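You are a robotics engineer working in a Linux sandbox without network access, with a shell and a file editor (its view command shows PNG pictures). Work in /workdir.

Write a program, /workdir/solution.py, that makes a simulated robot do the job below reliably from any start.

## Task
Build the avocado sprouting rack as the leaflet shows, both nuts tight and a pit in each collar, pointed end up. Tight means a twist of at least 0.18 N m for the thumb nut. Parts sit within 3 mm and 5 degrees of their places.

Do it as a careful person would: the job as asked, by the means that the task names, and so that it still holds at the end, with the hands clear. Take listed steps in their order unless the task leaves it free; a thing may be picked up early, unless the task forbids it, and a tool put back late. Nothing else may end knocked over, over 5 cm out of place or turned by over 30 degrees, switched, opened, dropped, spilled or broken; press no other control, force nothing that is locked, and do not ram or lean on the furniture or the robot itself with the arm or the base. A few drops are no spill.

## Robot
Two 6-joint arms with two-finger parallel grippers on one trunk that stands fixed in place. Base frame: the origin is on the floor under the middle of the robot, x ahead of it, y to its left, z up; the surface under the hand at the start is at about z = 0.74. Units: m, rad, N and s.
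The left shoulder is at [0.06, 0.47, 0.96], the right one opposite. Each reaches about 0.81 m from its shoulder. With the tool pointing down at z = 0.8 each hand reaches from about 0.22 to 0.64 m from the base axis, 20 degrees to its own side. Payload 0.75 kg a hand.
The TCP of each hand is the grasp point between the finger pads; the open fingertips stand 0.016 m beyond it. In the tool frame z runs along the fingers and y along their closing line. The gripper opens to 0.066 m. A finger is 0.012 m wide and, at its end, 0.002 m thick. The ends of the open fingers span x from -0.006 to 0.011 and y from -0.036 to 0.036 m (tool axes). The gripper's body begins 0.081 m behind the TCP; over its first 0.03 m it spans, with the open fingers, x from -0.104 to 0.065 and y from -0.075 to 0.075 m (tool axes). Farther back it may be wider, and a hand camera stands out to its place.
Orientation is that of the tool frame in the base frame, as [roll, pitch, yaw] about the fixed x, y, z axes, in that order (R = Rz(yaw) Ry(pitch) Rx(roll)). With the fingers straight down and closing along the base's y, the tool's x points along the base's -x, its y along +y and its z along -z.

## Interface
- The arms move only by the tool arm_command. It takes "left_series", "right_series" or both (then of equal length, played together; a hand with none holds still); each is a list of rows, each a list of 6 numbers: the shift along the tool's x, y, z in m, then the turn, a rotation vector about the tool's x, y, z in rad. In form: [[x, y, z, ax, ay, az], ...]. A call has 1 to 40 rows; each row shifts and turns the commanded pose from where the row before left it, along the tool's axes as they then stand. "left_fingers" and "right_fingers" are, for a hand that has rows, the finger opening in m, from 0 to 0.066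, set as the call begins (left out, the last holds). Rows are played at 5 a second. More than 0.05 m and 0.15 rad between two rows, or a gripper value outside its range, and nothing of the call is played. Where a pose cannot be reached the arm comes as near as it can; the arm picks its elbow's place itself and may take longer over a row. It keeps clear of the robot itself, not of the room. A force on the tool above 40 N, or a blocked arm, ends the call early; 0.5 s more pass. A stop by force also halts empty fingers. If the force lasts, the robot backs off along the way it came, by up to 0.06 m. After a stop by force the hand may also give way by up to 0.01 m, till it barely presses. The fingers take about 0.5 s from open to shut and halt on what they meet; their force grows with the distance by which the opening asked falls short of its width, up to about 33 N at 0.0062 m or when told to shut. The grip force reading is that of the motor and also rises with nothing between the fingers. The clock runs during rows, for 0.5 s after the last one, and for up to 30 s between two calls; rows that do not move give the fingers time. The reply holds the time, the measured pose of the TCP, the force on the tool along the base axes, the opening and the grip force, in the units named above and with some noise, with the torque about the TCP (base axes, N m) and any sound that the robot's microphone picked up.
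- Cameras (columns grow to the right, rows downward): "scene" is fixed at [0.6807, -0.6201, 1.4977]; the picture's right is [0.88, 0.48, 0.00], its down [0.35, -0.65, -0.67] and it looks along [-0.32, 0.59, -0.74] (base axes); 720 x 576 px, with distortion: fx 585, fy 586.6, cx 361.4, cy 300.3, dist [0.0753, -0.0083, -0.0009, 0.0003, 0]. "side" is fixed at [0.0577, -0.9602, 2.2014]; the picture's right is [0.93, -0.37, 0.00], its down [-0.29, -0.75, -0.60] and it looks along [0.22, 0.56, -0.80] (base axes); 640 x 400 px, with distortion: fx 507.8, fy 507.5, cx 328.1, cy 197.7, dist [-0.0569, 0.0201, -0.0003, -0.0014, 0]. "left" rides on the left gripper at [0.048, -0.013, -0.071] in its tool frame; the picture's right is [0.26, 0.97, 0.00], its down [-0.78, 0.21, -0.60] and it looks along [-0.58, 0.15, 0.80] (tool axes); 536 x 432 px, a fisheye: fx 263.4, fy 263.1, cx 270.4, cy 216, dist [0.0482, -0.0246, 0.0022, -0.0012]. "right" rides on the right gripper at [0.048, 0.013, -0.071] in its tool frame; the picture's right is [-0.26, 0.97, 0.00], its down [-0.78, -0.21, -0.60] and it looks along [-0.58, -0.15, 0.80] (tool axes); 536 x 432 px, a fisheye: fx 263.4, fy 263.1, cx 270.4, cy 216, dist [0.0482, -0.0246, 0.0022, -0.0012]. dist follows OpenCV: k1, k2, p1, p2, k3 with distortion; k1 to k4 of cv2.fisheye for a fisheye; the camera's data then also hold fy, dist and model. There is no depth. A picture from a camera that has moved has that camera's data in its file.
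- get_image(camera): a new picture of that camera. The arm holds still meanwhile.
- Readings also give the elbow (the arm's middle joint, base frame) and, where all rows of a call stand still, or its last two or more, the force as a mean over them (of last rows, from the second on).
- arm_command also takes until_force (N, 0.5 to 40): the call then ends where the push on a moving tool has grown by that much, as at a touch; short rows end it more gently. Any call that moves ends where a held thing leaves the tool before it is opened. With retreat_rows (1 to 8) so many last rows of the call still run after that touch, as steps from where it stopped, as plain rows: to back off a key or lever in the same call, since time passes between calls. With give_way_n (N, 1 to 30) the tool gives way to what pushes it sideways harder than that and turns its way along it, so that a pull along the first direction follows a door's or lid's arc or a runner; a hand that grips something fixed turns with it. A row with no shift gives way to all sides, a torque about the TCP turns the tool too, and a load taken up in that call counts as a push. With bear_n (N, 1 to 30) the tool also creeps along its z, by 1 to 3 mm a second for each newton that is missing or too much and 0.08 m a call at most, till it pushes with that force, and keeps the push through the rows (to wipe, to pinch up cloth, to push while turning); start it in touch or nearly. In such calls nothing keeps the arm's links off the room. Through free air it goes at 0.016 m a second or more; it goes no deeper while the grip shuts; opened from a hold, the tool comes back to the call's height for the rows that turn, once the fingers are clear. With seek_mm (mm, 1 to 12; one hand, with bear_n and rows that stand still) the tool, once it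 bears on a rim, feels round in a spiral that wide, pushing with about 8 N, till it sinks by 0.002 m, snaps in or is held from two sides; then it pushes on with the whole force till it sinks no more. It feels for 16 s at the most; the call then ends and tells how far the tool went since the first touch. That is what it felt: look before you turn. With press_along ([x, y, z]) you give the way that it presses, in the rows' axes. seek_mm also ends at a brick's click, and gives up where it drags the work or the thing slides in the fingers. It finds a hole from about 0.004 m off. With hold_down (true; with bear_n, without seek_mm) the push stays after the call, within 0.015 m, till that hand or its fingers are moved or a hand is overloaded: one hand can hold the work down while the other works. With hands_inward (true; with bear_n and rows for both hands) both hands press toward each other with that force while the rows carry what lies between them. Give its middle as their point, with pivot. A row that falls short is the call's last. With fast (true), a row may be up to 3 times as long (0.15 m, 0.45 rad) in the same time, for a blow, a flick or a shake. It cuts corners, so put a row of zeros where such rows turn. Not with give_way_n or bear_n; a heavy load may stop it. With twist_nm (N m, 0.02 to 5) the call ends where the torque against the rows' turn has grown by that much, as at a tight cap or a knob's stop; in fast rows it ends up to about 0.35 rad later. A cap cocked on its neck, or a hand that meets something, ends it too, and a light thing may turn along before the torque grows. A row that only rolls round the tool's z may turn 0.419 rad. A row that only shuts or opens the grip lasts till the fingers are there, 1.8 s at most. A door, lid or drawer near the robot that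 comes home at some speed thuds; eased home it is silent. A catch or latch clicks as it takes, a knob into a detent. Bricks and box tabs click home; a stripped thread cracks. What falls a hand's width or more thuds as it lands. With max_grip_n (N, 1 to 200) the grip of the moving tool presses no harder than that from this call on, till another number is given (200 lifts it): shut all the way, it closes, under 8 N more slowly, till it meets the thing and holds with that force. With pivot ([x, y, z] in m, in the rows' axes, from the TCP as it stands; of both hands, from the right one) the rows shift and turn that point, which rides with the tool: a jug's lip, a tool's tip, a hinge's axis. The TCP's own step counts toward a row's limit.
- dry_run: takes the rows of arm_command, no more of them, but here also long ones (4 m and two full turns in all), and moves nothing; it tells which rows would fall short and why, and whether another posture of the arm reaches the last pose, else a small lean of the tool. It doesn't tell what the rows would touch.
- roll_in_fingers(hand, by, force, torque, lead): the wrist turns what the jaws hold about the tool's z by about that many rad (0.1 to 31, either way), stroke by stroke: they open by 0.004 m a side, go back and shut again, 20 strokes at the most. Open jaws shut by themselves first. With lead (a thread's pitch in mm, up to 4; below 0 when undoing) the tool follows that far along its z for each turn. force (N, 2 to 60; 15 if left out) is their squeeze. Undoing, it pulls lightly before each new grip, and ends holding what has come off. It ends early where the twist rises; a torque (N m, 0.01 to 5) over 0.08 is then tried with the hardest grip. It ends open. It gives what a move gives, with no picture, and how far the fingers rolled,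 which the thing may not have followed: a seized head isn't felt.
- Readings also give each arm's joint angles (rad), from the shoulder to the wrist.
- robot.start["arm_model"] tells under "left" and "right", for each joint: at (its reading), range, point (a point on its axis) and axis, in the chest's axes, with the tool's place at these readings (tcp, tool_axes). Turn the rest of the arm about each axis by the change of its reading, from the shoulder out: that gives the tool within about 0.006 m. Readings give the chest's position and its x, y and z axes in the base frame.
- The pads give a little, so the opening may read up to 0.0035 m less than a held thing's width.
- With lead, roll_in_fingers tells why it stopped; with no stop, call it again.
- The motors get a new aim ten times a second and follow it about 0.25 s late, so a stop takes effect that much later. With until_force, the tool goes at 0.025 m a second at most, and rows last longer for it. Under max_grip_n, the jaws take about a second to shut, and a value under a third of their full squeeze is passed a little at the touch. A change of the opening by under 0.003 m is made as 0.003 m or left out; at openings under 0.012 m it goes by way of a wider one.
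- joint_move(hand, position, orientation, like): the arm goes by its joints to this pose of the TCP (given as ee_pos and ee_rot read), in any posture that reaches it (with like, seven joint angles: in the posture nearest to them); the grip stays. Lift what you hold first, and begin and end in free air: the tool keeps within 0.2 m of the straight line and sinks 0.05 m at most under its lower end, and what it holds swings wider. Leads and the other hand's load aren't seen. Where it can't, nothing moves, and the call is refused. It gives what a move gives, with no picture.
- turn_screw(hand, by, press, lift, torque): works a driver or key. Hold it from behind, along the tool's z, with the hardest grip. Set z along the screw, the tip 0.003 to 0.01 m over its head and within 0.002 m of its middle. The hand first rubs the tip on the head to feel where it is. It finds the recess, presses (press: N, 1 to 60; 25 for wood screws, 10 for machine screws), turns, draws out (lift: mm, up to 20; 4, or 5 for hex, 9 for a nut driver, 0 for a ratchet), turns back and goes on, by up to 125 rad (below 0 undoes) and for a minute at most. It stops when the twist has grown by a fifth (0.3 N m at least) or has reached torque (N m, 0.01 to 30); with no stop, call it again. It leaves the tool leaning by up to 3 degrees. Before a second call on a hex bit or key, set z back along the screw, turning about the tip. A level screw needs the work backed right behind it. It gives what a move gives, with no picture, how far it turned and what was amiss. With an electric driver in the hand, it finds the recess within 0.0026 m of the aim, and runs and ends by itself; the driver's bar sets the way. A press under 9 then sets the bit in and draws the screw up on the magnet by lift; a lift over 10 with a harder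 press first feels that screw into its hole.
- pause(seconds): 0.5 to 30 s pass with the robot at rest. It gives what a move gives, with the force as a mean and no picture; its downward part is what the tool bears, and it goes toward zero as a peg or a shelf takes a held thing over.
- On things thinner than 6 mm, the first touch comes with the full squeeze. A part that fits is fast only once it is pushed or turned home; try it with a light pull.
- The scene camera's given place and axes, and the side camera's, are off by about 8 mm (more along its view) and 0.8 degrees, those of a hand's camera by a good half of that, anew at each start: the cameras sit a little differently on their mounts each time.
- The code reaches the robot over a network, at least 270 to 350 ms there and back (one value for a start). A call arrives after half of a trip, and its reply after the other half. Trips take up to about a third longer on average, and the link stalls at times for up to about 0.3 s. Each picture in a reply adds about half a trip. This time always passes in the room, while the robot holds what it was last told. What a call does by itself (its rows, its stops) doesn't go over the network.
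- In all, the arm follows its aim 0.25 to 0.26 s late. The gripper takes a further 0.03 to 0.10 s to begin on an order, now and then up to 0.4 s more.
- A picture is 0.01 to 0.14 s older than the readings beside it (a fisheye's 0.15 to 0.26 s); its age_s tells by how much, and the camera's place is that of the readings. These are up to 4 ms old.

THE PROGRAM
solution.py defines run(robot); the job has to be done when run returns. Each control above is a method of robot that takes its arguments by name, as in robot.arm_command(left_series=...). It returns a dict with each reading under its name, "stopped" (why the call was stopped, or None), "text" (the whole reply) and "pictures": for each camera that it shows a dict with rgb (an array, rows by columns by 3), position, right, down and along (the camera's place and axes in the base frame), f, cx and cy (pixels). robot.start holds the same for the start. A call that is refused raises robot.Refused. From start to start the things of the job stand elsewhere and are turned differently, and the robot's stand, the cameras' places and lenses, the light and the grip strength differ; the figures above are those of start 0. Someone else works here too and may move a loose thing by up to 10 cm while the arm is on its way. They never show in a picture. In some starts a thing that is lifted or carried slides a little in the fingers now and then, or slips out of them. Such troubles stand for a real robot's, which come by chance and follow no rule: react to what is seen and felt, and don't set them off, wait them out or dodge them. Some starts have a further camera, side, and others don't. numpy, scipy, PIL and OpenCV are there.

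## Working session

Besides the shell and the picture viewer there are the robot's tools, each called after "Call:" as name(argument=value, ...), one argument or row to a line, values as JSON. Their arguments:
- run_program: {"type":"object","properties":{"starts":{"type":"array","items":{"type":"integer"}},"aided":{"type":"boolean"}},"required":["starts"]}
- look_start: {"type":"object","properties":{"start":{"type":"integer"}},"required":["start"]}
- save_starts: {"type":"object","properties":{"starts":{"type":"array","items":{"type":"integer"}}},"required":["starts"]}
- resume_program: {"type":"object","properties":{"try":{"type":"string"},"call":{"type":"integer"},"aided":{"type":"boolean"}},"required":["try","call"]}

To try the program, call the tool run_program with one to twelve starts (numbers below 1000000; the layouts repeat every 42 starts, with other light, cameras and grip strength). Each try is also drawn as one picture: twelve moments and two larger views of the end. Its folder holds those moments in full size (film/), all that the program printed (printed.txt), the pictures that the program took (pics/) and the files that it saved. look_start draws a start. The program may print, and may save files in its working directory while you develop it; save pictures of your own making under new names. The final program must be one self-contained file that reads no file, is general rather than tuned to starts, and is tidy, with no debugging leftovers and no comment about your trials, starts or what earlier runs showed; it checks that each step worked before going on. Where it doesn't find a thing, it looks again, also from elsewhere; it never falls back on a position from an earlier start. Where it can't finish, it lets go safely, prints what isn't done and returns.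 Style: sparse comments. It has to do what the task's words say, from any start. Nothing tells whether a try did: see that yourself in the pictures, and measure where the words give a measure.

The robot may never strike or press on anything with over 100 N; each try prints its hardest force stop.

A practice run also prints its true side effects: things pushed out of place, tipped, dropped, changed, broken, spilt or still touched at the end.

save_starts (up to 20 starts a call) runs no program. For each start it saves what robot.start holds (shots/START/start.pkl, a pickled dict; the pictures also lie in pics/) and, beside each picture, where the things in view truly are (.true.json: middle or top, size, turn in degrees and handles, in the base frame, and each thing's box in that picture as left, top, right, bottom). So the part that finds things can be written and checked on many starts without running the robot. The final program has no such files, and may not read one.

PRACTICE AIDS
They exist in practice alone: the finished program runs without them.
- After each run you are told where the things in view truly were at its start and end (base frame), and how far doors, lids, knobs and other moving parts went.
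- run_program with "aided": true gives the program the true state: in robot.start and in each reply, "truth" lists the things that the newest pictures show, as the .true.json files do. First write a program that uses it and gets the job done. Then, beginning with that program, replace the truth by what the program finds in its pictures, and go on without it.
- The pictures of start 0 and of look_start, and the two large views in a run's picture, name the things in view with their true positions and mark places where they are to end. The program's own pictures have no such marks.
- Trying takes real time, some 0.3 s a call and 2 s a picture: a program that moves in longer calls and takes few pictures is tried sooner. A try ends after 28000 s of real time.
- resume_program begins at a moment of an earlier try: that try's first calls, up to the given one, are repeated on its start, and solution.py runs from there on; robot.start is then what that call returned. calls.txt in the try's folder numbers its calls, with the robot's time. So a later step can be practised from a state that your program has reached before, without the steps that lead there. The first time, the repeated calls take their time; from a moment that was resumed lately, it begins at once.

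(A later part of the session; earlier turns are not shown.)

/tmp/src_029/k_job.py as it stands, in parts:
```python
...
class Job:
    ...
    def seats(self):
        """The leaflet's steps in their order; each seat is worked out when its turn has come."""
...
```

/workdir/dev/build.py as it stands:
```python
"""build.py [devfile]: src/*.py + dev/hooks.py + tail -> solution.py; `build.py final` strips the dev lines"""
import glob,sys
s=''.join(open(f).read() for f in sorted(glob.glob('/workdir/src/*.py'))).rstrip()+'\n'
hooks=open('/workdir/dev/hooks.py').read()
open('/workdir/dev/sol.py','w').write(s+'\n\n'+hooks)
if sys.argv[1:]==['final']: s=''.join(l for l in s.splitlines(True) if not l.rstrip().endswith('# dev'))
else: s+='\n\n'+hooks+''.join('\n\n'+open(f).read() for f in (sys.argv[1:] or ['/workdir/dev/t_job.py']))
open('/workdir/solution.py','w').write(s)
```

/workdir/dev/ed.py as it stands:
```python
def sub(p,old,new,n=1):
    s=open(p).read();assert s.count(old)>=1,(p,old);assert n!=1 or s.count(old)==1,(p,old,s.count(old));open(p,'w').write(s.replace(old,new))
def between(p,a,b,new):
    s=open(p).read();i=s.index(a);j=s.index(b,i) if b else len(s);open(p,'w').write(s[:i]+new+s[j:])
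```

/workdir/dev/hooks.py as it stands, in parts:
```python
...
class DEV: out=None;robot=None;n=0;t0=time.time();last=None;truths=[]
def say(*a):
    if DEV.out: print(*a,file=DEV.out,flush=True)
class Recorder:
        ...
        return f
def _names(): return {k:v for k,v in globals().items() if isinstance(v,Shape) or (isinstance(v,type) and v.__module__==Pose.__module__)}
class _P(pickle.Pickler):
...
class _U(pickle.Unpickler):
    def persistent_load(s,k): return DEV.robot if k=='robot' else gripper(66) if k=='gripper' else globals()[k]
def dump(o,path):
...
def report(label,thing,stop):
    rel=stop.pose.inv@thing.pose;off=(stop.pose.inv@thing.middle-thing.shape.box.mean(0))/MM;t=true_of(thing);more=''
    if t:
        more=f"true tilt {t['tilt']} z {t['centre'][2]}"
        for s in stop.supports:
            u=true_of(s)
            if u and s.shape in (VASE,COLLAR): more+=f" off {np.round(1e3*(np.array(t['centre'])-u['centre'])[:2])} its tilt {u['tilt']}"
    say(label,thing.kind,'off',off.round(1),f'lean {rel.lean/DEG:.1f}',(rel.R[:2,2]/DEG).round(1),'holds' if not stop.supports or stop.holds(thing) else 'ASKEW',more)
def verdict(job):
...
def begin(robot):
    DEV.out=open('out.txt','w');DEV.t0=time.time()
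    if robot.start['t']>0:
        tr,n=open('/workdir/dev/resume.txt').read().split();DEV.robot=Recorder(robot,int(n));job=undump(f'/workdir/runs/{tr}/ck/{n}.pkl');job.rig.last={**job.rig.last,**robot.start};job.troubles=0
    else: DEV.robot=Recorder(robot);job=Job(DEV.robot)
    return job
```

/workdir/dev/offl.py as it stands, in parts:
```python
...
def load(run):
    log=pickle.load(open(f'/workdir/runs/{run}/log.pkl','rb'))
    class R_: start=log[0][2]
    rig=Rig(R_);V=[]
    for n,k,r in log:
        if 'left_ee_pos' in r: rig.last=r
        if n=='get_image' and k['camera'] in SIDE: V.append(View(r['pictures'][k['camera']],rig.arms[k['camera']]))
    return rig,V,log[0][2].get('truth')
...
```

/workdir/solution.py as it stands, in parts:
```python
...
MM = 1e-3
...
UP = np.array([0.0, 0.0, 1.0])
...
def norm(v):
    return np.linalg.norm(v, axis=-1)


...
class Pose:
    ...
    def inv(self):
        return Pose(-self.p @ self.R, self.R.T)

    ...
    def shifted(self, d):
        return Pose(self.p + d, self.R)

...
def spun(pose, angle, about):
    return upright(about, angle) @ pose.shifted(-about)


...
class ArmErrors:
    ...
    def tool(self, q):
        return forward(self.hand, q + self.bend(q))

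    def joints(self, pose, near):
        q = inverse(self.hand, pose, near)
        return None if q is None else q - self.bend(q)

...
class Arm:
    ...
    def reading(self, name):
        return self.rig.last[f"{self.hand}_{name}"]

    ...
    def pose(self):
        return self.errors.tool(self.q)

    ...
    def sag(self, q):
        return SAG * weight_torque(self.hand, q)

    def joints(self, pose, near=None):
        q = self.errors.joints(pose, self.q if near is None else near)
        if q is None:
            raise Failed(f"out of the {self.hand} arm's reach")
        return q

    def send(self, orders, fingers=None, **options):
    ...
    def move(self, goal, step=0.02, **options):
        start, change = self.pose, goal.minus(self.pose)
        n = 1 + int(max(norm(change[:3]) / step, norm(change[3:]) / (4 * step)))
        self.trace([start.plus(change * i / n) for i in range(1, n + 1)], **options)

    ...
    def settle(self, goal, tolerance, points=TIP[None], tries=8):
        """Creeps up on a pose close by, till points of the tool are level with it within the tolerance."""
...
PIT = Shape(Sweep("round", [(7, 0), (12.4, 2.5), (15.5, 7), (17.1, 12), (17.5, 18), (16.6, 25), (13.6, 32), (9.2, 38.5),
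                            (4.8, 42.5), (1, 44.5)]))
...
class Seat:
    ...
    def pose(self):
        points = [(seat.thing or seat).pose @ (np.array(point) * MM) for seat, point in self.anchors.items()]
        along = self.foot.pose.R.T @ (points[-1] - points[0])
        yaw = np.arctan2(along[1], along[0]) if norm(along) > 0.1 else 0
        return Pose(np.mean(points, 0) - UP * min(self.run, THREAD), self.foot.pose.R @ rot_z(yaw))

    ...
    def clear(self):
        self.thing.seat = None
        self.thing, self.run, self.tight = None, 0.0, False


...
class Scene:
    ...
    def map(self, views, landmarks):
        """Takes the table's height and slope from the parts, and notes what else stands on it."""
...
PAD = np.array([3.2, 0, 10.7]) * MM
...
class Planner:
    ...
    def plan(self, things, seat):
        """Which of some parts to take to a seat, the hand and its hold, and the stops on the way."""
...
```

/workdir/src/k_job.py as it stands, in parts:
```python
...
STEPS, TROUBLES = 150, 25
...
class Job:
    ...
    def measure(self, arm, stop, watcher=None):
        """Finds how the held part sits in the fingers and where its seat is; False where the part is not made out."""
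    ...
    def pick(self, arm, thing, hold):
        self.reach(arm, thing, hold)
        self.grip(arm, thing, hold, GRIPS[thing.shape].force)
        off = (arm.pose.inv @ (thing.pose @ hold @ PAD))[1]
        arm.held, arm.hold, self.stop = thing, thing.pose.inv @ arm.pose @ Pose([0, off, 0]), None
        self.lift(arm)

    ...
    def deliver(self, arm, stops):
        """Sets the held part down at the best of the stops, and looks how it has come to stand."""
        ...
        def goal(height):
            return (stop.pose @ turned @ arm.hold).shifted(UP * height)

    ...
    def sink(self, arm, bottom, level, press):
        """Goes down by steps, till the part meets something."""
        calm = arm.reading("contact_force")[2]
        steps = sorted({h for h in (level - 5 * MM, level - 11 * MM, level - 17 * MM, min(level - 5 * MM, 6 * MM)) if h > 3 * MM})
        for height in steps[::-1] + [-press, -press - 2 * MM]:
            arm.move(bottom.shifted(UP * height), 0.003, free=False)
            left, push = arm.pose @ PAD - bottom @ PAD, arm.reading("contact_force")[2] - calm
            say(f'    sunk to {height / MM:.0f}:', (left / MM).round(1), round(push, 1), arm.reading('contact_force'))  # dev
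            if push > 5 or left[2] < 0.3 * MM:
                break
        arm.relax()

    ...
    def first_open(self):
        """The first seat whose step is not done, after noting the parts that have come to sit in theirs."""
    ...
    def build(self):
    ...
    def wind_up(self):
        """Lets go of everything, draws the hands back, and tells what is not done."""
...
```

```bash
cd /workdir; python3 - <<'E'
import json
d=json.load(open('shots/3/pics/000_scene.true.json'))
print([t for t in d['things'] if 'avocado' in t['name']][:2]); print([t['name'] for t in d['things']])
E
grep -h "pit" runs/029_start{3,5,7,11}/out.txt | grep -v "^pick\|deliver" | head -30 | cut -c1-170
```

```text
[{'name': 'avocado pit', 'centre': [0.428, 0.272, 0.766], 'size': [0.036, 0.036, 0.045], 'yaw': -2.0, 'tilt': 0, 'foot_top_z': [0.744, 0.789], 'box': [245, 497, 271, 525]}, {'name': 'avocado pit', 'centre': [0.503, 0.27, 0.766], 'size': [0.036, 0.036, 0.045], 'yaw': -2.0, 'tilt': 0, 'foot_top_z': [0.744, 0.789], 'box': [205, 469, 231, 495]}]
['slate rack base', 'walnut rail', 'rack post', 'rack post', 'glass vase', 'yellow pit collar', 'avocado pit', 'glass vase', 'blue pit collar', 'avocado pit', 'glass vase', 'white pit collar', 'avocado pit', 'glass vase', 'red pit collar', 'avocado pit']
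      fit#831 pit 0.75/95/0.91 [-1.6 0.4 0.0] [-0.1 0.1 0.7]
      fit#841 blue 0.69/350/0.82 [0.0 0.1 0.2] [-0.4 -0.2 0.7] | pit 0.65/130/0.72 [1.1 -1.3 -0.0] [2.1 0.5 0.1]
      fit#846 blue 0.60/234/0.85 [0.1 0.1 0.2] [0.2 -0.0 0.5] | pit 0.66/113/0.76 [-0.3 0.2 0.4] [1.0 0.9 -0.1]
      fit#855 blue 0.65/225/0.83 [0.9 -1.9 0.1] [0.1 0.5 -0.2] | pit 0.61/105/0.74 [0.0 0.1 0.1] [0.8 -0.4 0.1]
      fit#860 blue 0.67/247/0.79 [-0.4 0.8 0.2] [-0.1 0.1 -0.5] | pit 0.62/121/0.70 [0.1 -0.2 -0.3] [0.9 0.3 -0.1]
      fit#869 blue 0.66/225/0.85 [-0.0 0.2 0.0] [0.0 0.1 0.3] | pit 0.69/108/0.73 [0.1 0.0 0.1] [0.6 1.0 0.0]
      fit#873 blue 0.65/232/0.84 [0.0 -0.2 0.0] [-0.2 -0.0 -0.0] | pit 0.67/112/0.72 [-0.3 0.2 0.1] [-0.7 -0.6 0.2]
      fit#884 blue 0.64/207/0.81 [0.6 -0.9 0.1] [0.3 0.5 -0.2] | pit 0.61/92/0.64 [0.3 -0.3 -0.2] [-0.7 -0.8 -0.1]
      fit#889 blue 0.69/221/0.88 [-1.2 1.1 0.0] [-0.2 -0.2 -0.0] | pit 0.46/149/0.82 [-1.8 1.6 -0.6] [-6.0 -5.6 4.3]
      fit#892 pit 0.59/79/0.88 [-1.6 1.2 0.8] [-0.2 -0.2 -0.0]
      fit#905 blue 0.70/346/0.80 [-0.2 0.5 0.2] [0.0 -0.6 0.0] | pit 0.72/130/0.66 [0.6 -0.6 0.2] [-1.2 -1.7 -0.1]
      fit#909 blue 0.67/235/0.72 [0.4 0.0 -0.0] [0.0 0.2 0.2] | pit 0.68/116/0.64 [-0.4 0.5 0.2] [-1.4 -1.2 0.1]
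      fit#915 blue 0.66/215/0.72 [0.5 0.1 -0.0] [0.2 0.2 -0.1] | pit 0.61/102/0.62 [-0.4 0.3 0.2] [-1.0 -0.3 -0.2]
      fit#920 blue 0.73/227/0.87 [-0.4 -0.4 -0.0] [-0.2 -0.0 -0.4] | pit 0.71/146/0.86 [-1.1 0.3 1.3] [0.0 -5.0 -0.1]
      fit#923 pit 0.81/95/0.92 [-1.5 -0.7 1.6] [-0.1 0.1 0.1]
      fit#934 blue 0.69/321/0.64 [-0.2 -0.9 0.0] [0.3 -0.2 -0.3] | pit 0.78/134/0.68 [0.9 0.7 -1.2] [-2.4 2.1 -0.2]
      fit#937 blue 0.60/241/0.56 [0.1 -0.2 0.0] [0.0 -0.0 -1.1] | pit 0.70/119/0.65 [-0.4 -0.2 0.4] [-0.1 -1.1 -0.2]
      fit#950 blue 0.61/234/0.59 [1.3 0.9 0.1] [-0.1 0.4 0.5] | pit 0.70/113/0.66 [0.0 0.0 0.0] [0.2 -0.5 -0.1]
      fit#954 blue 0.60/255/0.58 [-1.1 -0.6 -0.0] [0.1 -0.1 -0.3] | pit 0.70/135/0.64 [0.1 0.0 -0.2] [-0.4 0.8 -0.0]
      fit#966 blue 0.57/219/0.58 [-0.2 0.1 0.1] [-0.1 0.2 0.4] | pit 0.69/113/0.66 [-0.2 -0.0 0.2] [0.8 -1.0 -0.3]
      fit#971 blue 0.68/234/0.65 [-0.1 -0.2 0.0] [0.1 -0.0 -0.5] | pit 0.74/144/0.81 [-0.3 -0.6 1.6] [1.2 -1.9 0.6]
      fit#974 pit 0.88/80/0.94 [-1.0 -0.2 0.5] [-0.0 0.0 0.0]
      fit#986 pit 0.79/84/0.74 [0.9 -1.7 1.6] [0.6 -0.1 -0.0]
      fit#993 pit 0.89/86/0.79 [0.9 -4.1 2.1] [-1.2 0.8 -0.6]
      fit#996 pit 0.70/82/0.88 [0.1 0.5 -0.3] [-0.0 -0.1 0.0]
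      fit#1012 white 0.62/330/0.65 [-0.2 0.8 0.2] [-0.0 -0.6 0.3] | pit 0.77/130/0.83 [-1.4 0.2 0.5] [0.2 1.5 -0.1]
      fit#1017 white 0.60/234/0.41 [-0.1 -0.1 0.2] [-0.0 0.1 -0.2] | pit 0.71/121/0.73 [-0.5 0.1 0.5] [0.0 -1.1 0.3]
      fit#1022 white 0.61/205/0.40 [1.8 0.6 0.3] [-0.2 0.4 -0.7] | pit 0.75/114/0.72 [-0.2 0.0 0.3] [0.0 1.0 -0.1]
      fit#1025 white 0.66/259/0.45 [-2.7 -0.3 0.1] [0.1 0.1 -0.0] | pit 0.74/131/0.72 [-0.1 0.0 0.1] [-0.2 -0.2 0.2]
      fit#1038 white 0.58/206/0.41 [2.8 1.1 0.3] [-0.3 0.6 -1.1] | pit 0.76/113/0.72 [-0.1 -0.0 0.2] [0.3 0.3 -0.0]
```

```bash
cd /workdir; cat > dev/t_pit.py <<'E'
class Lab(Job):
    rng=np.random.default_rng(sum(map(ord,os.getcwd())));order=[]
    def insert(s,arm,stop,goal,watcher):
        thing=arm.held
        if thing.shape is not PIT or not stop.supports: return Job.insert(s,arm,stop,goal,watcher)
        if not Lab.order: Lab.order=list(s.rng.permutation(list('ABCD')))
        T=Lab.order.pop();feet=np.zeros((1,3));say('TECH',T)
        if T=='A': Job.insert(s,arm,stop,goal,watcher)
        else:
            arm.move(goal(7*MM),.005);arm.settle(goal(7*MM),1.2*MM,arm.hold.inv@feet,3);s.measure(arm,stop,watcher)
            if T=='B':
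                for _ in range(3):
                    arm.settle(goal(2*MM),.5*MM,arm.hold.inv@feet);s.measure(arm,stop,watcher);off=thing.pose.p-stop.pose.p
                    if norm(off[:2])<.6*MM and off[2]<3*MM: break
            else:
                arm.settle(goal(4*MM),.6*MM,arm.hold.inv@feet);calm=arm.reading('contact_force')[2];bottom=goal(0)
                for h in (-2,-4,-6):
                    arm.move(bottom.shifted(UP*h*MM),.003,free=False);push=arm.reading('contact_force')[2]-calm
                    say(f'    pressed to {h}:',((arm.pose@PAD-bottom@PAD)/MM).round(1),round(push,1))
                    if push>5: break
                if T=='C':
                    aim=arm.errors.tool(arm.order+arm.sag(arm.order));c=thing.pose.p
                    arm.send([q-arm.sag(q) for q in (arm.joints(spun(aim,a,c)) for a in (.07,.14,.07,0,-.07,-.14,-.07,0,0))])
                s.measure(arm,stop,watcher)
        report('  before',thing,stop)
def run(robot):
    global Job
    DEV.out=open('out.txt','w');DEV.t0=time.time();DEV.robot=Recorder(robot);job=Lab(DEV.robot)
    try:
        job.build();verdict(job)
        if not job.first_open():
            say('EXTRA');job.troubles=TROUBLES-3
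            for seat in job.seats[-4:]*2:
                if job.rig.last['t']>2900: break
                if not seat.thing: continue
                pit=seat.thing;seat.clear();seat.tries=0
                try:
                    thing,hand,hold,stops=job.planner.plan([pit],seat);job.pick(job.arms[hand],thing,hold);job.deliver(job.arms[hand],stops)
                    if job.arms[hand].held: break
                    pit.seat,seat.thing=seat,pit
                except Failed as f: say('TROUBLE',f);break
    except Exception: say(traceback.format_exc());print(traceback.format_exc()[-100:])
    try: job.wind_up()
    except Exception: say(traceback.format_exc());print(traceback.format_exc()[-100:])
    say('END',job.rig.last['t'],round(time.time()-DEV.t0),round(time.process_time()))
E
python3 - <<'E'
import sys; sys.path.insert(0,'/workdir/dev')
from ed import *
sub('/workdir/dev/t_pit.py',"    global Job\n","")
sub('/workdir/dev/hooks.py',"if isinstance(v,Shape) or (isinstance(v,type) and v.__module__==Pose.__module__)}","if isinstance(v,Shape) or (isinstance(v,type) and v.__module__==Pose.__module__)}")
sub('/workdir/dev/hooks.py',"else globals()[k]","else globals().get(k,Job)")
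E
sed -n '/def build/,/def wind_up/p' src/k_job.py | head -5; python3 dev/build.py dev/t_pit.py; python3 -c "import ast;ast.parse(open('/workdir/solution.py').read())"; df -h /workdir | tail -1
```

```text
    def build(self):
        trouble = None
        for _ in range(STEPS):
            try:
                if trouble:
/dev/vda        252G  7.8G   74G  10% /
```

Call:
run_program(
  starts=[0,1,2,4,6,8,9,10,12,15,17,19],
  aided=true,
)

```text
start 0: the program ran to its end; ended at 2994 s after 1400 calls; force stops 0; side effects: none; picture: runs/030_start0/film.png
truly, at the start (base frame, m): slate rack base middle [0.409, -0.024, 0.751], turned -93.0 degrees; walnut rail middle [0.563, -0.025, 0.746], turned -79.0 degrees; rack post middle [0.403, -0.293, 0.797], turned -87.0 degrees; rack post middle [0.408, -0.373, 0.797], turned -87.0 degrees; glass vase middle [0.483, -0.286, 0.799], turned 3.0 degrees; yellow pit collar middle [0.503, 0.206, 0.754], turned 115.0 degrees; avocado pit middle [0.358, 0.332, 0.766], turned -5.0 degrees; glass vase middle [0.488, -0.371, 0.799], turned 3.0 degrees; blue pit collar middle [0.34, 0.249, 0.754], turned -5.0 degrees; avocado pit middle [0.433, 0.326, 0.766], turned -5.0 degrees; glass vase middle [0.552, -0.271, 0.799], turned -86.0 degrees; white pit collar middle [0.585, 0.226, 0.754], turned -5.0 degrees; avocado pit middle [0.508, 0.319, 0.766], turned -5.0 degrees; glass vase middle [0.573, -0.366, 0.799], turned 3.0 degrees; red pit collar middle [0.422, 0.241, 0.754], turned -5.0 degrees; avocado pit middle [0.582, 0.312, 0.766], turned -5.0 degrees
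truly, at the end (base frame, m): slate rack base middle [0.409, -0.024, 0.751], turned -93.0 degrees; walnut rail middle [0.409, -0.023, 0.828], turned -93.0 degrees; rack post middle [0.416, 0.128, 0.795], turned 85.0 degrees; rack post middle [0.401, -0.175, 0.795], turned -95.0 degrees; glass vase middle [0.414, 0.074, 0.811], turned 76.0 degrees; yellow pit collar middle [0.414, 0.074, 0.868], turned 82.0 degrees; avocado pit middle [0.414, 0.074, 0.889], turned -86.0 degrees; glass vase middle [0.407, -0.056, 0.811], turned 117.0 degrees; blue pit collar middle [0.412, 0.01, 0.868], turned 53.0 degrees; avocado pit middle [0.403, -0.124, 0.889], turned -122.0 degrees; glass vase middle [0.411, 0.01, 0.811], turned -58.0 degrees; white pit collar middle [0.407, -0.057, 0.868], turned -28.0 degrees; avocado pit middle [0.411, 0.01, 0.889], turned -174.0 degrees; glass vase middle [0.403, -0.123, 0.811], turned 27.0 degrees; red pit collar middle [0.403, -0.124, 0.868], turned 66.0 degrees; avocado pit middle [0.406, -0.058, 0.888], turned -71.0 degrees
The rack is built.

start 1: the program ran to its end; ended at 3068 s after 1369 calls; force stops 0; side effects: none; picture: runs/030_start1/film.png
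truly, at the start (base frame, m): slate rack base middle [0.412, -0.085, 0.751], turned -91.0 degrees; walnut rail middle [0.561, -0.089, 0.746], turned -90.0 degrees; rack post middle [0.402, -0.348, 0.797], turned -86.0 degrees; rack post middle [0.408, -0.428, 0.797], turned -86.0 degrees; glass vase middle [0.481, -0.34, 0.799], turned 4.0 degrees; yellow pit collar middle [0.483, 0.181, 0.754], turned 1.0 degrees; avocado pit middle [0.328, 0.264, 0.766], turned 1.0 degrees; glass vase middle [0.488, -0.424, 0.799], turned 4.0 degrees; blue pit collar middle [0.319, 0.179, 0.754], turned 1.0 degrees; avocado pit middle [0.403, 0.265, 0.766], turned 1.0 degrees; glass vase middle [0.566, -0.333, 0.799], turned 4.0 degrees; white pit collar middle [0.584, 0.185, 0.754], turned 64.0 degrees; avocado pit middle [0.478, 0.266, 0.766], turned 1.0 degrees; glass vase middle [0.573, -0.418, 0.799], turned 4.0 degrees; red pit collar middle [0.401, 0.18, 0.754], turned 1.0 degrees; avocado pit middle [0.553, 0.267, 0.766], turned 1.0 degrees
truly, at the end (base frame, m): slate rack base middle [0.412, -0.085, 0.751], turned -91.0 degrees; walnut rail middle [0.412, -0.085, 0.828], turned -91.0 degrees; rack post middle [0.415, 0.067, 0.795], turned 86.0 degrees; rack post middle [0.409, -0.237, 0.795], turned -94.0 degrees; glass vase middle [0.415, 0.014, 0.811], turned 14.0 degrees; yellow pit collar middle [0.416, 0.013, 0.868], turned -1.0 degrees; avocado pit middle [0.416, 0.014, 0.889], turned 53.0 degrees; glass vase middle [0.412, -0.118, 0.811], turned 46.0 degrees; blue pit collar middle [0.415, -0.051, 0.868], turned 45.0 degrees; avocado pit middle [0.413, -0.053, 0.888], turned -163.0 degrees; glass vase middle [0.414, -0.052, 0.811], turned 37.0 degrees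; white pit collar middle [0.413, -0.118, 0.868], turned 1.0 degrees; avocado pit middle [0.412, -0.118, 0.889], turned -165.0 degrees; glass vase middle [0.411, -0.184, 0.811], turned 39.0 degrees; red pit collar middle [0.411, -0.184, 0.868], turned -34.0 degrees; avocado pit middle [0.411, -0.183, 0.889], turned -61.0 degrees
Trouble: the blue collar is not where it should be.
Trouble: the pit is not where it should be.
The rack is built.

start 2: the program ran to its end; ended at 3546 s after 1626 calls; force stops 0; side effects: none; picture: runs/030_start2/film.png
truly, at the start (base frame, m): slate rack base middle [0.478, 0.067, 0.751], turned -88.0 degrees; walnut rail middle [0.613, 0.096, 0.746], turned -91.0 degrees; rack post middle [0.46, -0.201, 0.797], turned -91.0 degrees; rack post middle [0.458, -0.281, 0.797], turned -91.0 degrees; glass vase middle [0.54, -0.2, 0.799], turned -1.0 degrees; yellow pit collar middle [0.546, 0.337, 0.754], turned 0.0 degrees; avocado pit middle [0.393, 0.423, 0.766], turned 0.0 degrees; glass vase middle [0.538, -0.285, 0.799], turned -1.0 degrees; blue pit collar middle [0.382, 0.338, 0.754], turned 0.0 degrees; avocado pit middle [0.468, 0.423, 0.766], turned 0.0 degrees; glass vase middle [0.618, -0.195, 0.799], turned 178.0 degrees; white pit collar middle [0.628, 0.337, 0.754], turned 0.0 degrees; avocado pit middle [0.543, 0.422, 0.766], turned 0.0 degrees; glass vase middle [0.623, -0.287, 0.799], turned -1.0 degrees; red pit collar middle [0.464, 0.338, 0.754], turned 0.0 degrees; avocado pit middle [0.618, 0.422, 0.766], turned 0.0 degrees
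truly, at the end (base frame, m): slate rack base middle [0.478, 0.067, 0.751], turned -88.0 degrees; walnut rail middle [0.479, 0.067, 0.828], turned -88.0 degrees; rack post middle [0.473, 0.218, 0.795], turned 90.0 degrees; rack post middle [0.484, -0.085, 0.795], turned -90.0 degrees; glass vase middle [0.475, 0.165, 0.811], turned 40.0 degrees; yellow pit collar middle [0.474, 0.165, 0.868], turned -30.0 degrees; avocado pit middle [0.474, 0.165, 0.889], turned 37.0 degrees; glass vase middle [0.48, 0.034, 0.811], turned -4.0 degrees; blue pit collar middle [0.477, 0.099, 0.868], turned 49.0 degrees; avocado pit middle [0.476, 0.099, 0.889], turned -55.0 degrees; glass vase middle [0.477, 0.1, 0.811], turned -131.0 degrees; white pit collar middle [0.48, 0.034, 0.868], turned -42.0 degrees; avocado pit middle [0.48, 0.034, 0.889], turned -83.0 degrees; glass vase middle [0.483, -0.032, 0.811], turned 29.0 degrees; red pit collar middle [0.483, -0.033, 0.868], turned 63.0 degrees; avocado pit middle [0.483, -0.033, 0.889], turned -133.0 degrees
Trouble: the nut is not where it should be.
Trouble: the left arm stopped in row 6 (left hand): the held thing left the tool; the commanded pose is now the measured one.
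The rack is built.

start 4: the program ran to its end; ended at 4315 s after 1719 calls; force stops 0; side effects: none; picture: runs/030_start4/film.png
truly, at the start (base frame, m): slate rack base middle [0.482, -0.028, 0.751], turned -95.0 degrees; walnut rail middle [0.603, -0.033, 0.746], turned -87.0 degrees; rack post middle [0.419, -0.294, 0.797], turned -94.0 degrees; rack post middle [0.414, -0.373, 0.797], turned -94.0 degrees; glass vase middle [0.499, -0.296, 0.799], turned -4.0 degrees; yellow pit collar middle [0.555, 0.257, 0.754], turned 170.0 degrees; avocado pit middle [0.4, 0.329, 0.766], turned -2.0 degrees; glass vase middle [0.493, -0.381, 0.799], turned -4.0 degrees; blue pit collar middle [0.387, 0.245, 0.754], turned -2.0 degrees; avocado pit middle [0.475, 0.326, 0.766], turned -2.0 degrees; glass vase middle [0.578, -0.282, 0.799], turned 61.0 degrees; white pit collar middle [0.632, 0.235, 0.754], turned -2.0 degrees; avocado pit middle [0.55, 0.324, 0.766], turned -2.0 degrees; glass vase middle [0.578, -0.387, 0.799], turned -4.0 degrees; red pit collar middle [0.469, 0.242, 0.754], turned -2.0 degrees; avocado pit middle [0.625, 0.321, 0.766], turned -2.0 degrees
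truly, at the end (base frame, m): slate rack base middle [0.482, -0.028, 0.751], turned -95.0 degrees; walnut rail middle [0.483, -0.028, 0.828], turned -95.0 degrees; rack post middle [0.495, 0.123, 0.795], turned 83.0 degrees; rack post middle [0.47, -0.18, 0.795], turned -97.0 degrees; glass vase middle [0.485, 0.005, 0.811], turned 14.0 degrees; yellow pit collar middle [0.49, 0.07, 0.868], turned 156.0 degrees; avocado pit middle [0.49, 0.07, 0.889], turned -2.0 degrees; glass vase middle [0.48, -0.061, 0.811], turned 43.0 degrees; blue pit collar middle [0.484, 0.005, 0.868], turned -14.0 degrees; avocado pit middle [0.481, -0.062, 0.889], turned 122.0 degrees; glass vase middle [0.491, 0.07, 0.811], turned -174.0 degrees; white pit collar middle [0.481, -0.062, 0.868], turned -17.0 degrees; avocado pit middle [0.674, -0.023, 0.757], turned 112.0 degrees; glass vase middle [0.475, -0.127, 0.811], turned 22.0 degrees; red pit collar middle [0.475, -0.128, 0.868], turned -56.0 degrees; avocado pit middle [0.484, 0.004, 0.889], turned 170.0 degrees
Trouble: the nut is not where it should be.
Trouble: out of the left arm's reach.
Trouble: the left arm stopped in row 6 (left hand): the held thing left the tool; the commanded pose is now the measured one.
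Trouble: the red collar is not where it should be.
Trouble: out of the left arm's reach.
Trouble: the right arm stopped in row 2 (right hand): the held thing left the tool; the commanded pose is now the measured one.
Trouble: out of the left arm's reach.
Trouble: no hand can bring a pit to its place.
Trouble: no hand can bring a pit to its place.
Trouble: no hand can bring a pit to its place.
Trouble: no hand can bring a pit to its place.
Trouble: no hand can bring a pit to its place.
Trouble: no hand can bring a pit to its place.
Trouble: no hand can bring a pit to its place.
Trouble: no hand can bring a pit to its place.
Trouble: no hand can bring a pit to its place.
Trouble: no hand can bring a pit to its place.
Trouble: no hand can bring a pit to its place.
Trouble: no hand can bring a pit to its place.
Trouble: no hand can bring a pit to its place.
Trouble: no hand can bring a pit to its place.
Trouble: no hand can bring a pit to its place.
Trouble: no hand can bring a pit to its place.
Trouble: no hand can bring a pit to its place.
Trouble: no hand can bring a pit to its place.
Not done: a pit is not in its place.

start 6: the program ran to its end; ended at 2563 s after 1161 calls; force stops 0; side effects: none; picture: runs/030_start6/film.png
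truly, at the start (base frame, m): slate rack base middle [0.4, 0.014, 0.751], turned -100.0 degrees; walnut rail middle [0.533, 0.036, 0.746], turned -95.0 degrees; rack post middle [0.373, -0.236, 0.797], turned -90.0 degrees; rack post middle [0.373, -0.316, 0.797], turned -90.0 degrees; glass vase middle [0.453, -0.233, 0.799], turned 0.0 degrees; yellow pit collar middle [0.489, 0.275, 0.754], turned -84.0 degrees; avocado pit middle [0.343, 0.376, 0.766], turned 2.0 degrees; glass vase middle [0.453, -0.318, 0.799], turned 0.0 degrees; blue pit collar middle [0.335, 0.291, 0.754], turned 2.0 degrees; avocado pit middle [0.418, 0.378, 0.766], turned 2.0 degrees; glass vase middle [0.521, -0.232, 0.799], turned -154.0 degrees; white pit collar middle [0.579, 0.283, 0.754], turned -15.0 degrees; avocado pit middle [0.493, 0.38, 0.766], turned 2.0 degrees; glass vase middle [0.538, -0.318, 0.799], turned 0.0 degrees; red pit collar middle [0.417, 0.293, 0.754], turned 2.0 degrees; avocado pit middle [0.568, 0.382, 0.766], turned 2.0 degrees
truly, at the end (base frame, m): slate rack base middle [0.4, 0.013, 0.751], turned -100.0 degrees; walnut rail middle [0.4, 0.014, 0.828], turned -100.0 degrees; rack post middle [0.427, 0.163, 0.795], turned 77.0 degrees; rack post middle [0.372, -0.136, 0.795], turned -13.0 degrees; glass vase middle [0.419, 0.111, 0.811], turned 77.0 degrees; yellow pit collar middle [0.419, 0.11, 0.868], turned -102.0 degrees; avocado pit middle [0.396, -0.02, 0.889], turned -125.0 degrees; glass vase middle [0.394, -0.018, 0.811], turned 20.0 degrees; blue pit collar middle [0.406, 0.046, 0.868], turned -10.0 degrees; avocado pit middle [0.405, 0.046, 0.889], turned 50.0 degrees; glass vase middle [0.406, 0.046, 0.811], turned -152.0 degrees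; white pit collar middle [0.395, -0.019, 0.868], turned -55.0 degrees; avocado pit middle [0.419, 0.11, 0.889], turned -64.0 degrees; glass vase middle [0.382, -0.083, 0.811], turned 33.0 degrees; red pit collar middle [0.381, -0.083, 0.868], turned 19.0 degrees; avocado pit middle [0.381, -0.084, 0.889], turned -127.0 degrees
Trouble: the left arm stopped in row 7 (left hand): the held thing left the tool; the commanded pose is now the measured one.
Not done: a pit is not in its place.

start 8: the program ran to its end; ended at 3737 s after 1701 calls; force stops 0; side effects: none; picture: runs/030_start8/film.png
truly, at the start (base frame, m): slate rack base middle [0.504, -0.128, 0.751], turned -87.0 degrees; walnut rail middle [0.655, -0.138, 0.746], turned -94.0 degrees; rack post middle [0.48, -0.394, 0.797], turned -92.0 degrees; rack post middle [0.478, -0.474, 0.797], turned -92.0 degrees; glass vase middle [0.56, -0.394, 0.799], turned -2.0 degrees; yellow pit collar middle [0.603, 0.141, 0.754], turned 7.0 degrees; avocado pit middle [0.44, 0.208, 0.766], turned 7.0 degrees; glass vase middle [0.558, -0.479, 0.799], turned -2.0 degrees; blue pit collar middle [0.44, 0.122, 0.754], turned 7.0 degrees; avocado pit middle [0.515, 0.217, 0.766], turned 7.0 degrees; glass vase middle [0.645, -0.396, 0.799], turned -2.0 degrees; white pit collar middle [0.684, 0.151, 0.754], turned 7.0 degrees; avocado pit middle [0.589, 0.225, 0.766], turned 7.0 degrees; glass vase middle [0.642, -0.481, 0.799], turned -2.0 degrees; red pit collar middle [0.521, 0.132, 0.754], turned 7.0 degrees; avocado pit middle [0.664, 0.234, 0.766], turned 7.0 degrees
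truly, at the end (base frame, m): slate rack base middle [0.503, -0.129, 0.751], turned -87.0 degrees; walnut rail middle [0.503, -0.128, 0.828], turned -87.0 degrees; rack post middle [0.494, 0.023, 0.795], turned 91.0 degrees; rack post middle [0.512, -0.28, 0.795], turned -89.0 degrees; glass vase middle [0.499, -0.029, 0.811], turned 14.0 degrees; yellow pit collar middle [0.499, -0.03, 0.868], turned -23.0 degrees; avocado pit middle [0.503, -0.095, 0.889], turned -85.0 degrees; glass vase middle [0.506, -0.161, 0.811], turned 48.0 degrees; blue pit collar middle [0.503, -0.095, 0.868], turned 8.0 degrees; avocado pit middle [0.506, -0.161, 0.889], turned 152.0 degrees; glass vase middle [0.502, -0.095, 0.811], turned 35.0 degrees; white pit collar middle [0.507, -0.161, 0.868], turned -38.0 degrees; avocado pit middle [0.499, -0.03, 0.889], turned -63.0 degrees; glass vase middle [0.509, -0.227, 0.811], turned 50.0 degrees; red pit collar middle [0.509, -0.228, 0.868], turned -79.0 degrees; avocado pit middle [0.509, -0.228, 0.889], turned -142.0 degrees
Trouble: the right arm stopped in row 5 (right hand): the held thing left the tool; the commanded pose is now the measured one.
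Trouble: the left arm stopped in row 7 (left hand): the held thing left the tool; the commanded pose is now the measured one.
Trouble: the red collar is not where it should be.
The rack is built.

start 9: the program ran to its end; ended at 2925 s after 1444 calls; force stops 0; side effects: none; picture: runs/030_start9/film.png
truly, at the start (base frame, m): slate rack base middle [0.45, -0.033, 0.751], turned -86.0 degrees; walnut rail middle [0.57, -0.02, 0.746], turned -90.0 degrees; rack post middle [0.395, -0.287, 0.797], turned -90.0 degrees; rack post middle [0.395, -0.367, 0.797], turned -90.0 degrees; glass vase middle [0.475, -0.284, 0.799], turned 0.0 degrees; yellow pit collar middle [0.478, 0.239, 0.754], turned 3.0 degrees; avocado pit middle [0.32, 0.316, 0.766], turned 3.0 degrees; glass vase middle [0.475, -0.369, 0.799], turned 0.0 degrees; blue pit collar middle [0.315, 0.23, 0.754], turned 3.0 degrees; avocado pit middle [0.395, 0.32, 0.766], turned 3.0 degrees; glass vase middle [0.56, -0.284, 0.799], turned 0.0 degrees; white pit collar middle [0.56, 0.244, 0.754], turned 3.0 degrees; avocado pit middle [0.47, 0.324, 0.766], turned 3.0 degrees; glass vase middle [0.56, -0.369, 0.799], turned 0.0 degrees; red pit collar middle [0.396, 0.235, 0.754], turned 3.0 degrees; avocado pit middle [0.545, 0.328, 0.766], turned 3.0 degrees
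truly, at the end (base frame, m): slate rack base middle [0.45, -0.034, 0.751], turned -86.0 degrees; walnut rail middle [0.45, -0.033, 0.828], turned -86.0 degrees; rack post middle [0.44, 0.118, 0.795], turned 91.0 degrees; rack post middle [0.461, -0.185, 0.795], turned -89.0 degrees; glass vase middle [0.444, 0.065, 0.811], turned -7.0 degrees; yellow pit collar middle [0.444, 0.066, 0.868], turned -8.0 degrees; avocado pit middle [0.444, 0.065, 0.889], turned -112.0 degrees; glass vase middle [0.453, -0.066, 0.811], turned 42.0 degrees; blue pit collar middle [0.449, 0.0, 0.868], turned 51.0 degrees; avocado pit middle [0.454, -0.066, 0.889], turned 6.0 degrees; glass vase middle [0.449, -0.001, 0.811], turned 34.0 degrees; white pit collar middle [0.454, -0.066, 0.868], turned -65.0 degrees; avocado pit middle [0.449, -0.001, 0.889], turned -142.0 degrees; glass vase middle [0.458, -0.132, 0.811], turned 48.0 degrees; red pit collar middle [0.459, -0.132, 0.868], turned -39.0 degrees; avocado pit middle [0.459, -0.132, 0.889], turned -17.0 degrees
Trouble: the post does not go in.
Trouble: the pit is not where it should be.
The rack is built.

start 10: the program ran to its end; ended at 2993 s after 1372 calls; force stops 0; side effects: none; picture: runs/030_start10/film.png
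truly, at the start (base frame, m): slate rack base middle [0.415, -0.021, 0.751], turned -102.0 degrees; walnut rail middle [0.548, -0.035, 0.746], turned -93.0 degrees; rack post middle [0.395, -0.287, 0.797], turned -94.0 degrees; rack post middle [0.39, -0.366, 0.797], turned -94.0 degrees; glass vase middle [0.475, -0.289, 0.799], turned -4.0 degrees; yellow pit collar middle [0.474, 0.243, 0.754], turned 5.0 degrees; avocado pit middle [0.314, 0.315, 0.766], turned 5.0 degrees; glass vase middle [0.47, -0.374, 0.799], turned -4.0 degrees; blue pit collar middle [0.311, 0.23, 0.754], turned 5.0 degrees; avocado pit middle [0.389, 0.321, 0.766], turned 5.0 degrees; glass vase middle [0.537, -0.29, 0.799], turned 85.0 degrees; white pit collar middle [0.556, 0.249, 0.754], turned 5.0 degrees; avocado pit middle [0.464, 0.327, 0.766], turned 5.0 degrees; glass vase middle [0.555, -0.379, 0.799], turned -4.0 degrees; red pit collar middle [0.393, 0.236, 0.754], turned 5.0 degrees; avocado pit middle [0.539, 0.333, 0.766], turned 5.0 degrees
truly, at the end (base frame, m): slate rack base middle [0.415, -0.022, 0.751], turned -102.0 degrees; walnut rail middle [0.416, -0.021, 0.828], turned -102.0 degrees; rack post middle [0.447, 0.127, 0.795], turned 76.0 degrees; rack post middle [0.383, -0.171, 0.795], turned -14.0 degrees; glass vase middle [0.436, 0.076, 0.811], turned 80.0 degrees; yellow pit collar middle [0.436, 0.077, 0.868], turned -9.0 degrees; avocado pit middle [0.408, -0.054, 0.889], turned -9.0 degrees; glass vase middle [0.408, -0.054, 0.811], turned 23.0 degrees; blue pit collar middle [0.423, 0.011, 0.868], turned 51.0 degrees; avocado pit middle [0.422, 0.012, 0.889], turned -37.0 degrees; glass vase middle [0.423, 0.011, 0.811], turned 114.0 degrees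; white pit collar middle [0.407, -0.054, 0.868], turned -86.0 degrees; avocado pit middle [0.436, 0.076, 0.889], turned -98.0 degrees; glass vase middle [0.395, -0.118, 0.811], turned 37.0 degrees; red pit collar middle [0.394, -0.118, 0.868], turned -83.0 degrees; avocado pit middle [0.394, -0.118, 0.889], turned -32.0 degrees
The rack is built.

start 12: the program ran to its end; ended at 2717 s after 1243 calls; force stops 0; side effects: none; picture: runs/030_start12/film.png
truly, at the start (base frame, m): slate rack base middle [0.458, -0.134, 0.751], turned -97.0 degrees; walnut rail middle [0.596, -0.133, 0.746], turned -92.0 degrees; rack post middle [0.417, -0.396, 0.797], turned -92.0 degrees; rack post middle [0.414, -0.476, 0.797], turned -92.0 degrees; glass vase middle [0.497, -0.397, 0.799], turned -2.0 degrees; yellow pit collar middle [0.541, 0.128, 0.754], turned -178.0 degrees; avocado pit middle [0.373, 0.213, 0.766], turned 4.0 degrees; glass vase middle [0.494, -0.482, 0.799], turned -2.0 degrees; blue pit collar middle [0.368, 0.128, 0.754], turned 4.0 degrees; avocado pit middle [0.448, 0.218, 0.766], turned 4.0 degrees; glass vase middle [0.564, -0.372, 0.799], turned -71.0 degrees; white pit collar middle [0.613, 0.144, 0.754], turned 4.0 degrees; avocado pit middle [0.523, 0.223, 0.766], turned 4.0 degrees; glass vase middle [0.579, -0.485, 0.799], turned -2.0 degrees; red pit collar middle [0.45, 0.133, 0.754], turned 4.0 degrees; avocado pit middle [0.597, 0.228, 0.766], turned 4.0 degrees
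truly, at the end (base frame, m): slate rack base middle [0.458, -0.133, 0.751], turned -97.0 degrees; walnut rail middle [0.459, -0.133, 0.828], turned -97.0 degrees; rack post middle [0.476, 0.018, 0.795], turned 81.0 degrees; rack post middle [0.441, -0.284, 0.795], turned -99.0 degrees; glass vase middle [0.462, -0.101, 0.811], turned 39.0 degrees; yellow pit collar middle [0.47, -0.036, 0.868], turned -178.0 degrees; avocado pit middle [0.456, -0.166, 0.889], turned -5.0 degrees; glass vase middle [0.455, -0.166, 0.811], turned 39.0 degrees; blue pit collar middle [0.461, -0.101, 0.868], turned -7.0 degrees; avocado pit middle [0.461, -0.106, 0.886], turned -8.0 degrees; glass vase middle [0.471, -0.035, 0.811], turned -34.0 degrees; white pit collar middle [0.456, -0.166, 0.868], turned -68.0 degrees; avocado pit middle [0.47, -0.036, 0.889], turned -66.0 degrees; glass vase middle [0.447, -0.232, 0.811], turned 40.0 degrees; red pit collar middle [0.447, -0.233, 0.868], turned -55.0 degrees; avocado pit middle [0.447, -0.233, 0.889], turned -118.0 degrees
Trouble: the right arm stopped in row 7 (right hand): the held thing left the tool; the commanded pose is now the measured one.
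Not done: a pit is not in its place.

start 15: the program ran to its end; ended at 3359 s after 1658 calls; force stops 0; side effects: none; picture: runs/030_start15/film.png
truly, at the start (base frame, m): slate rack base middle [0.552, -0.088, 0.751], turned -86.0 degrees; walnut rail middle [0.649, -0.09, 0.746], turned -90.0 degrees; rack post middle [0.495, -0.344, 0.797], turned -91.0 degrees; rack post middle [0.494, -0.424, 0.797], turned -91.0 degrees; glass vase middle [0.575, -0.343, 0.799], turned -1.0 degrees; yellow pit collar middle [0.575, 0.194, 0.754], turned 0.0 degrees; avocado pit middle [0.421, 0.28, 0.766], turned 0.0 degrees; glass vase middle [0.574, -0.428, 0.799], turned -1.0 degrees; blue pit collar middle [0.411, 0.195, 0.754], turned 0.0 degrees; avocado pit middle [0.496, 0.28, 0.766], turned 0.0 degrees; glass vase middle [0.66, -0.345, 0.799], turned -1.0 degrees; white pit collar middle [0.657, 0.194, 0.754], turned 0.0 degrees; avocado pit middle [0.571, 0.279, 0.766], turned 0.0 degrees; glass vase middle [0.659, -0.43, 0.799], turned -1.0 degrees; red pit collar middle [0.493, 0.195, 0.754], turned 0.0 degrees; avocado pit middle [0.646, 0.279, 0.766], turned 0.0 degrees
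truly, at the end (base frame, m): slate rack base middle [0.552, -0.09, 0.751], turned -87.0 degrees; walnut rail middle [0.552, -0.089, 0.828], turned -86.0 degrees; rack post middle [0.543, 0.062, 0.795], turned 91.0 degrees; rack post middle [0.561, -0.242, 0.795], turned 1.0 degrees; glass vase middle [0.546, 0.01, 0.811], turned 64.0 degrees; yellow pit collar middle [0.545, 0.01, 0.868], turned -46.0 degrees; avocado pit middle [0.557, -0.188, 0.889], turned -76.0 degrees; glass vase middle [0.554, -0.122, 0.811], turned 47.0 degrees; blue pit collar middle [0.55, -0.057, 0.868], turned -26.0 degrees; avocado pit middle [0.553, -0.122, 0.889], turned -174.0 degrees; glass vase middle [0.551, -0.057, 0.811], turned 38.0 degrees; white pit collar middle [0.553, -0.122, 0.868], turned -75.0 degrees; avocado pit middle [0.55, -0.057, 0.889], turned -49.0 degrees; glass vase middle [0.558, -0.188, 0.811], turned 43.0 degrees; red pit collar middle [0.558, -0.187, 0.868], turned -27.0 degrees; avocado pit middle [0.545, 0.011, 0.889], turned -10.0 degrees
Trouble: the post does not go in.
The rack is built.

start 17: the program ran to its end; ended at 3331 s after 1327 calls; force stops 0; side effects: sprout pit3 is still touched; picture: runs/030_start17/film.png
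truly, at the start (base frame, m): slate rack base middle [0.46, 0.03, 0.751], turned -82.0 degrees; walnut rail middle [0.603, 0.034, 0.746], turned -85.0 degrees; rack post middle [0.431, -0.224, 0.797], turned -89.0 degrees; rack post middle [0.432, -0.304, 0.797], turned -89.0 degrees; glass vase middle [0.511, -0.22, 0.799], turned 1.0 degrees; yellow pit collar middle [0.53, 0.288, 0.754], turned -1.0 degrees; avocado pit middle [0.378, 0.376, 0.766], turned -1.0 degrees; glass vase middle [0.512, -0.305, 0.799], turned 1.0 degrees; blue pit collar middle [0.366, 0.291, 0.754], turned -1.0 degrees; avocado pit middle [0.453, 0.375, 0.766], turned -1.0 degrees; glass vase middle [0.615, -0.225, 0.799], turned -86.0 degrees; white pit collar middle [0.612, 0.287, 0.754], turned -1.0 degrees; avocado pit middle [0.528, 0.373, 0.766], turned -1.0 degrees; glass vase middle [0.597, -0.303, 0.799], turned 1.0 degrees; red pit collar middle [0.448, 0.29, 0.754], turned -1.0 degrees; avocado pit middle [0.603, 0.372, 0.766], turned -1.0 degrees
truly, at the end (base frame, m): slate rack base middle [0.46, 0.03, 0.751], turned -82.0 degrees; walnut rail middle [0.46, 0.031, 0.828], turned -82.0 degrees; rack post middle [0.44, 0.181, 0.795], turned 95.0 degrees; rack post middle [0.481, -0.12, 0.795], turned -85.0 degrees; glass vase middle [0.447, 0.128, 0.811], turned 78.0 degrees; yellow pit collar middle [0.448, 0.127, 0.868], turned -26.0 degrees; avocado pit middle [0.443, 0.124, 0.886], turned -8.0 degrees; glass vase middle [0.465, -0.002, 0.811], turned 6.0 degrees; blue pit collar middle [0.457, 0.064, 0.868], turned 42.0 degrees; avocado pit middle [0.457, 0.064, 0.889], turned -99.0 degrees; glass vase middle [0.456, 0.063, 0.811], turned -18.0 degrees; white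 pit collar middle [0.466, -0.002, 0.868], turned -26.0 degrees; avocado pit middle [0.466, -0.002, 0.889], turned -45.0 degrees; glass vase middle [0.474, -0.067, 0.811], turned 30.0 degrees; red pit collar middle [0.474, -0.068, 0.868], turned 77.0 degrees; avocado pit middle [0.109, 0.364, 1.396], turned -117.0 degrees
Trouble: the red collar is not where it should be.
Trouble: the yellow collar is not where it should be.
Trouble: the pit cannot be set down as it is held.
Trouble: the pit cannot be set down as it is held.
Trouble: the pit cannot be set down as it is held.
Trouble: the pit cannot be set down as it is held.
Trouble: the pit cannot be set down as it is held.
Trouble: the pit cannot be set down as it is held.
Trouble: the pit cannot be set down as it is held.
Trouble: the pit cannot be set down as it is held.
Trouble: the pit cannot be set down as it is held.
Trouble: the pit cannot be set down as it is held.
Trouble: the pit cannot be set down as it is held.
Trouble: the pit cannot be set down as it is held.
Trouble: the pit cannot be set down as it is held.
Trouble: the pit cannot be set down as it is held.
Trouble: the pit cannot be set down as it is held.
Trouble: the pit cannot be set down as it is held.
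Trouble: the pit cannot be set down as it is held.
Trouble: the pit cannot be set down as it is held.
Trouble: the pit cannot be set down as it is held.
Trouble: the pit cannot be set down as it is held.
Trouble: the pit cannot be set down as it is held.
Trouble: the pit cannot be set down as it is held.
Trouble: out of the left arm's reach.
Not done: a yellow collar is not in its place; a blue collar is not in its place; a pit is not in its place; a pit is not in its place; a pit is not in its place; a pit is not in its place.

start 19: the program ran to its end; ended at 3998 s after 1792 calls; force stops 0; side effects: none; picture: runs/030_start19/film.png
truly, at the start (base frame, m): slate rack base middle [0.502, -0.113, 0.751], turned -92.0 degrees; walnut rail middle [0.642, -0.111, 0.746], turned -98.0 degrees; rack post middle [0.467, -0.394, 0.797], turned -88.0 degrees; rack post middle [0.47, -0.474, 0.797], turned -88.0 degrees; glass vase middle [0.547, -0.389, 0.799], turned 2.0 degrees; yellow pit collar middle [0.58, 0.148, 0.754], turned -4.0 degrees; avocado pit middle [0.434, 0.244, 0.766], turned -4.0 degrees; glass vase middle [0.55, -0.474, 0.799], turned 2.0 degrees; blue pit collar middle [0.417, 0.16, 0.754], turned -4.0 degrees; avocado pit middle [0.508, 0.238, 0.766], turned -4.0 degrees; glass vase middle [0.651, -0.358, 0.799], turned 55.0 degrees; white pit collar middle [0.662, 0.142, 0.754], turned -4.0 degrees; avocado pit middle [0.583, 0.233, 0.766], turned -4.0 degrees; glass vase middle [0.635, -0.47, 0.799], turned 2.0 degrees; red pit collar middle [0.499, 0.154, 0.754], turned -4.0 degrees; avocado pit middle [0.658, 0.227, 0.766], turned -4.0 degrees
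truly, at the end (base frame, m): slate rack base middle [0.502, -0.113, 0.751], turned -92.0 degrees; walnut rail middle [0.502, -0.113, 0.828], turned -91.0 degrees; rack post middle [0.507, 0.038, 0.795], turned 86.0 degrees; rack post middle [0.498, -0.265, 0.795], turned -93.0 degrees; glass vase middle [0.504, -0.08, 0.811], turned 29.0 degrees; yellow pit collar middle [0.507, -0.015, 0.868], turned -6.0 degrees; avocado pit middle [0.507, -0.015, 0.889], turned -75.0 degrees; glass vase middle [0.502, -0.146, 0.811], turned 46.0 degrees; blue pit collar middle [0.504, -0.08, 0.868], turned -69.0 degrees; avocado pit middle [0.505, -0.08, 0.889], turned 104.0 degrees; glass vase middle [0.506, -0.015, 0.811], turned 95.0 degrees; white pit collar middle [0.503, -0.147, 0.868], turned -22.0 degrees; avocado pit middle [0.502, -0.147, 0.889], turned -70.0 degrees; glass vase middle [0.5, -0.212, 0.811], turned 44.0 degrees; red pit collar middle [0.5, -0.212, 0.868], turned -36.0 degrees; avocado pit middle [0.5, -0.212, 0.889], turned -103.0 degrees
Trouble: out of the right arm's reach.
Trouble: the pit is not where it should be.
The rack is built.
```

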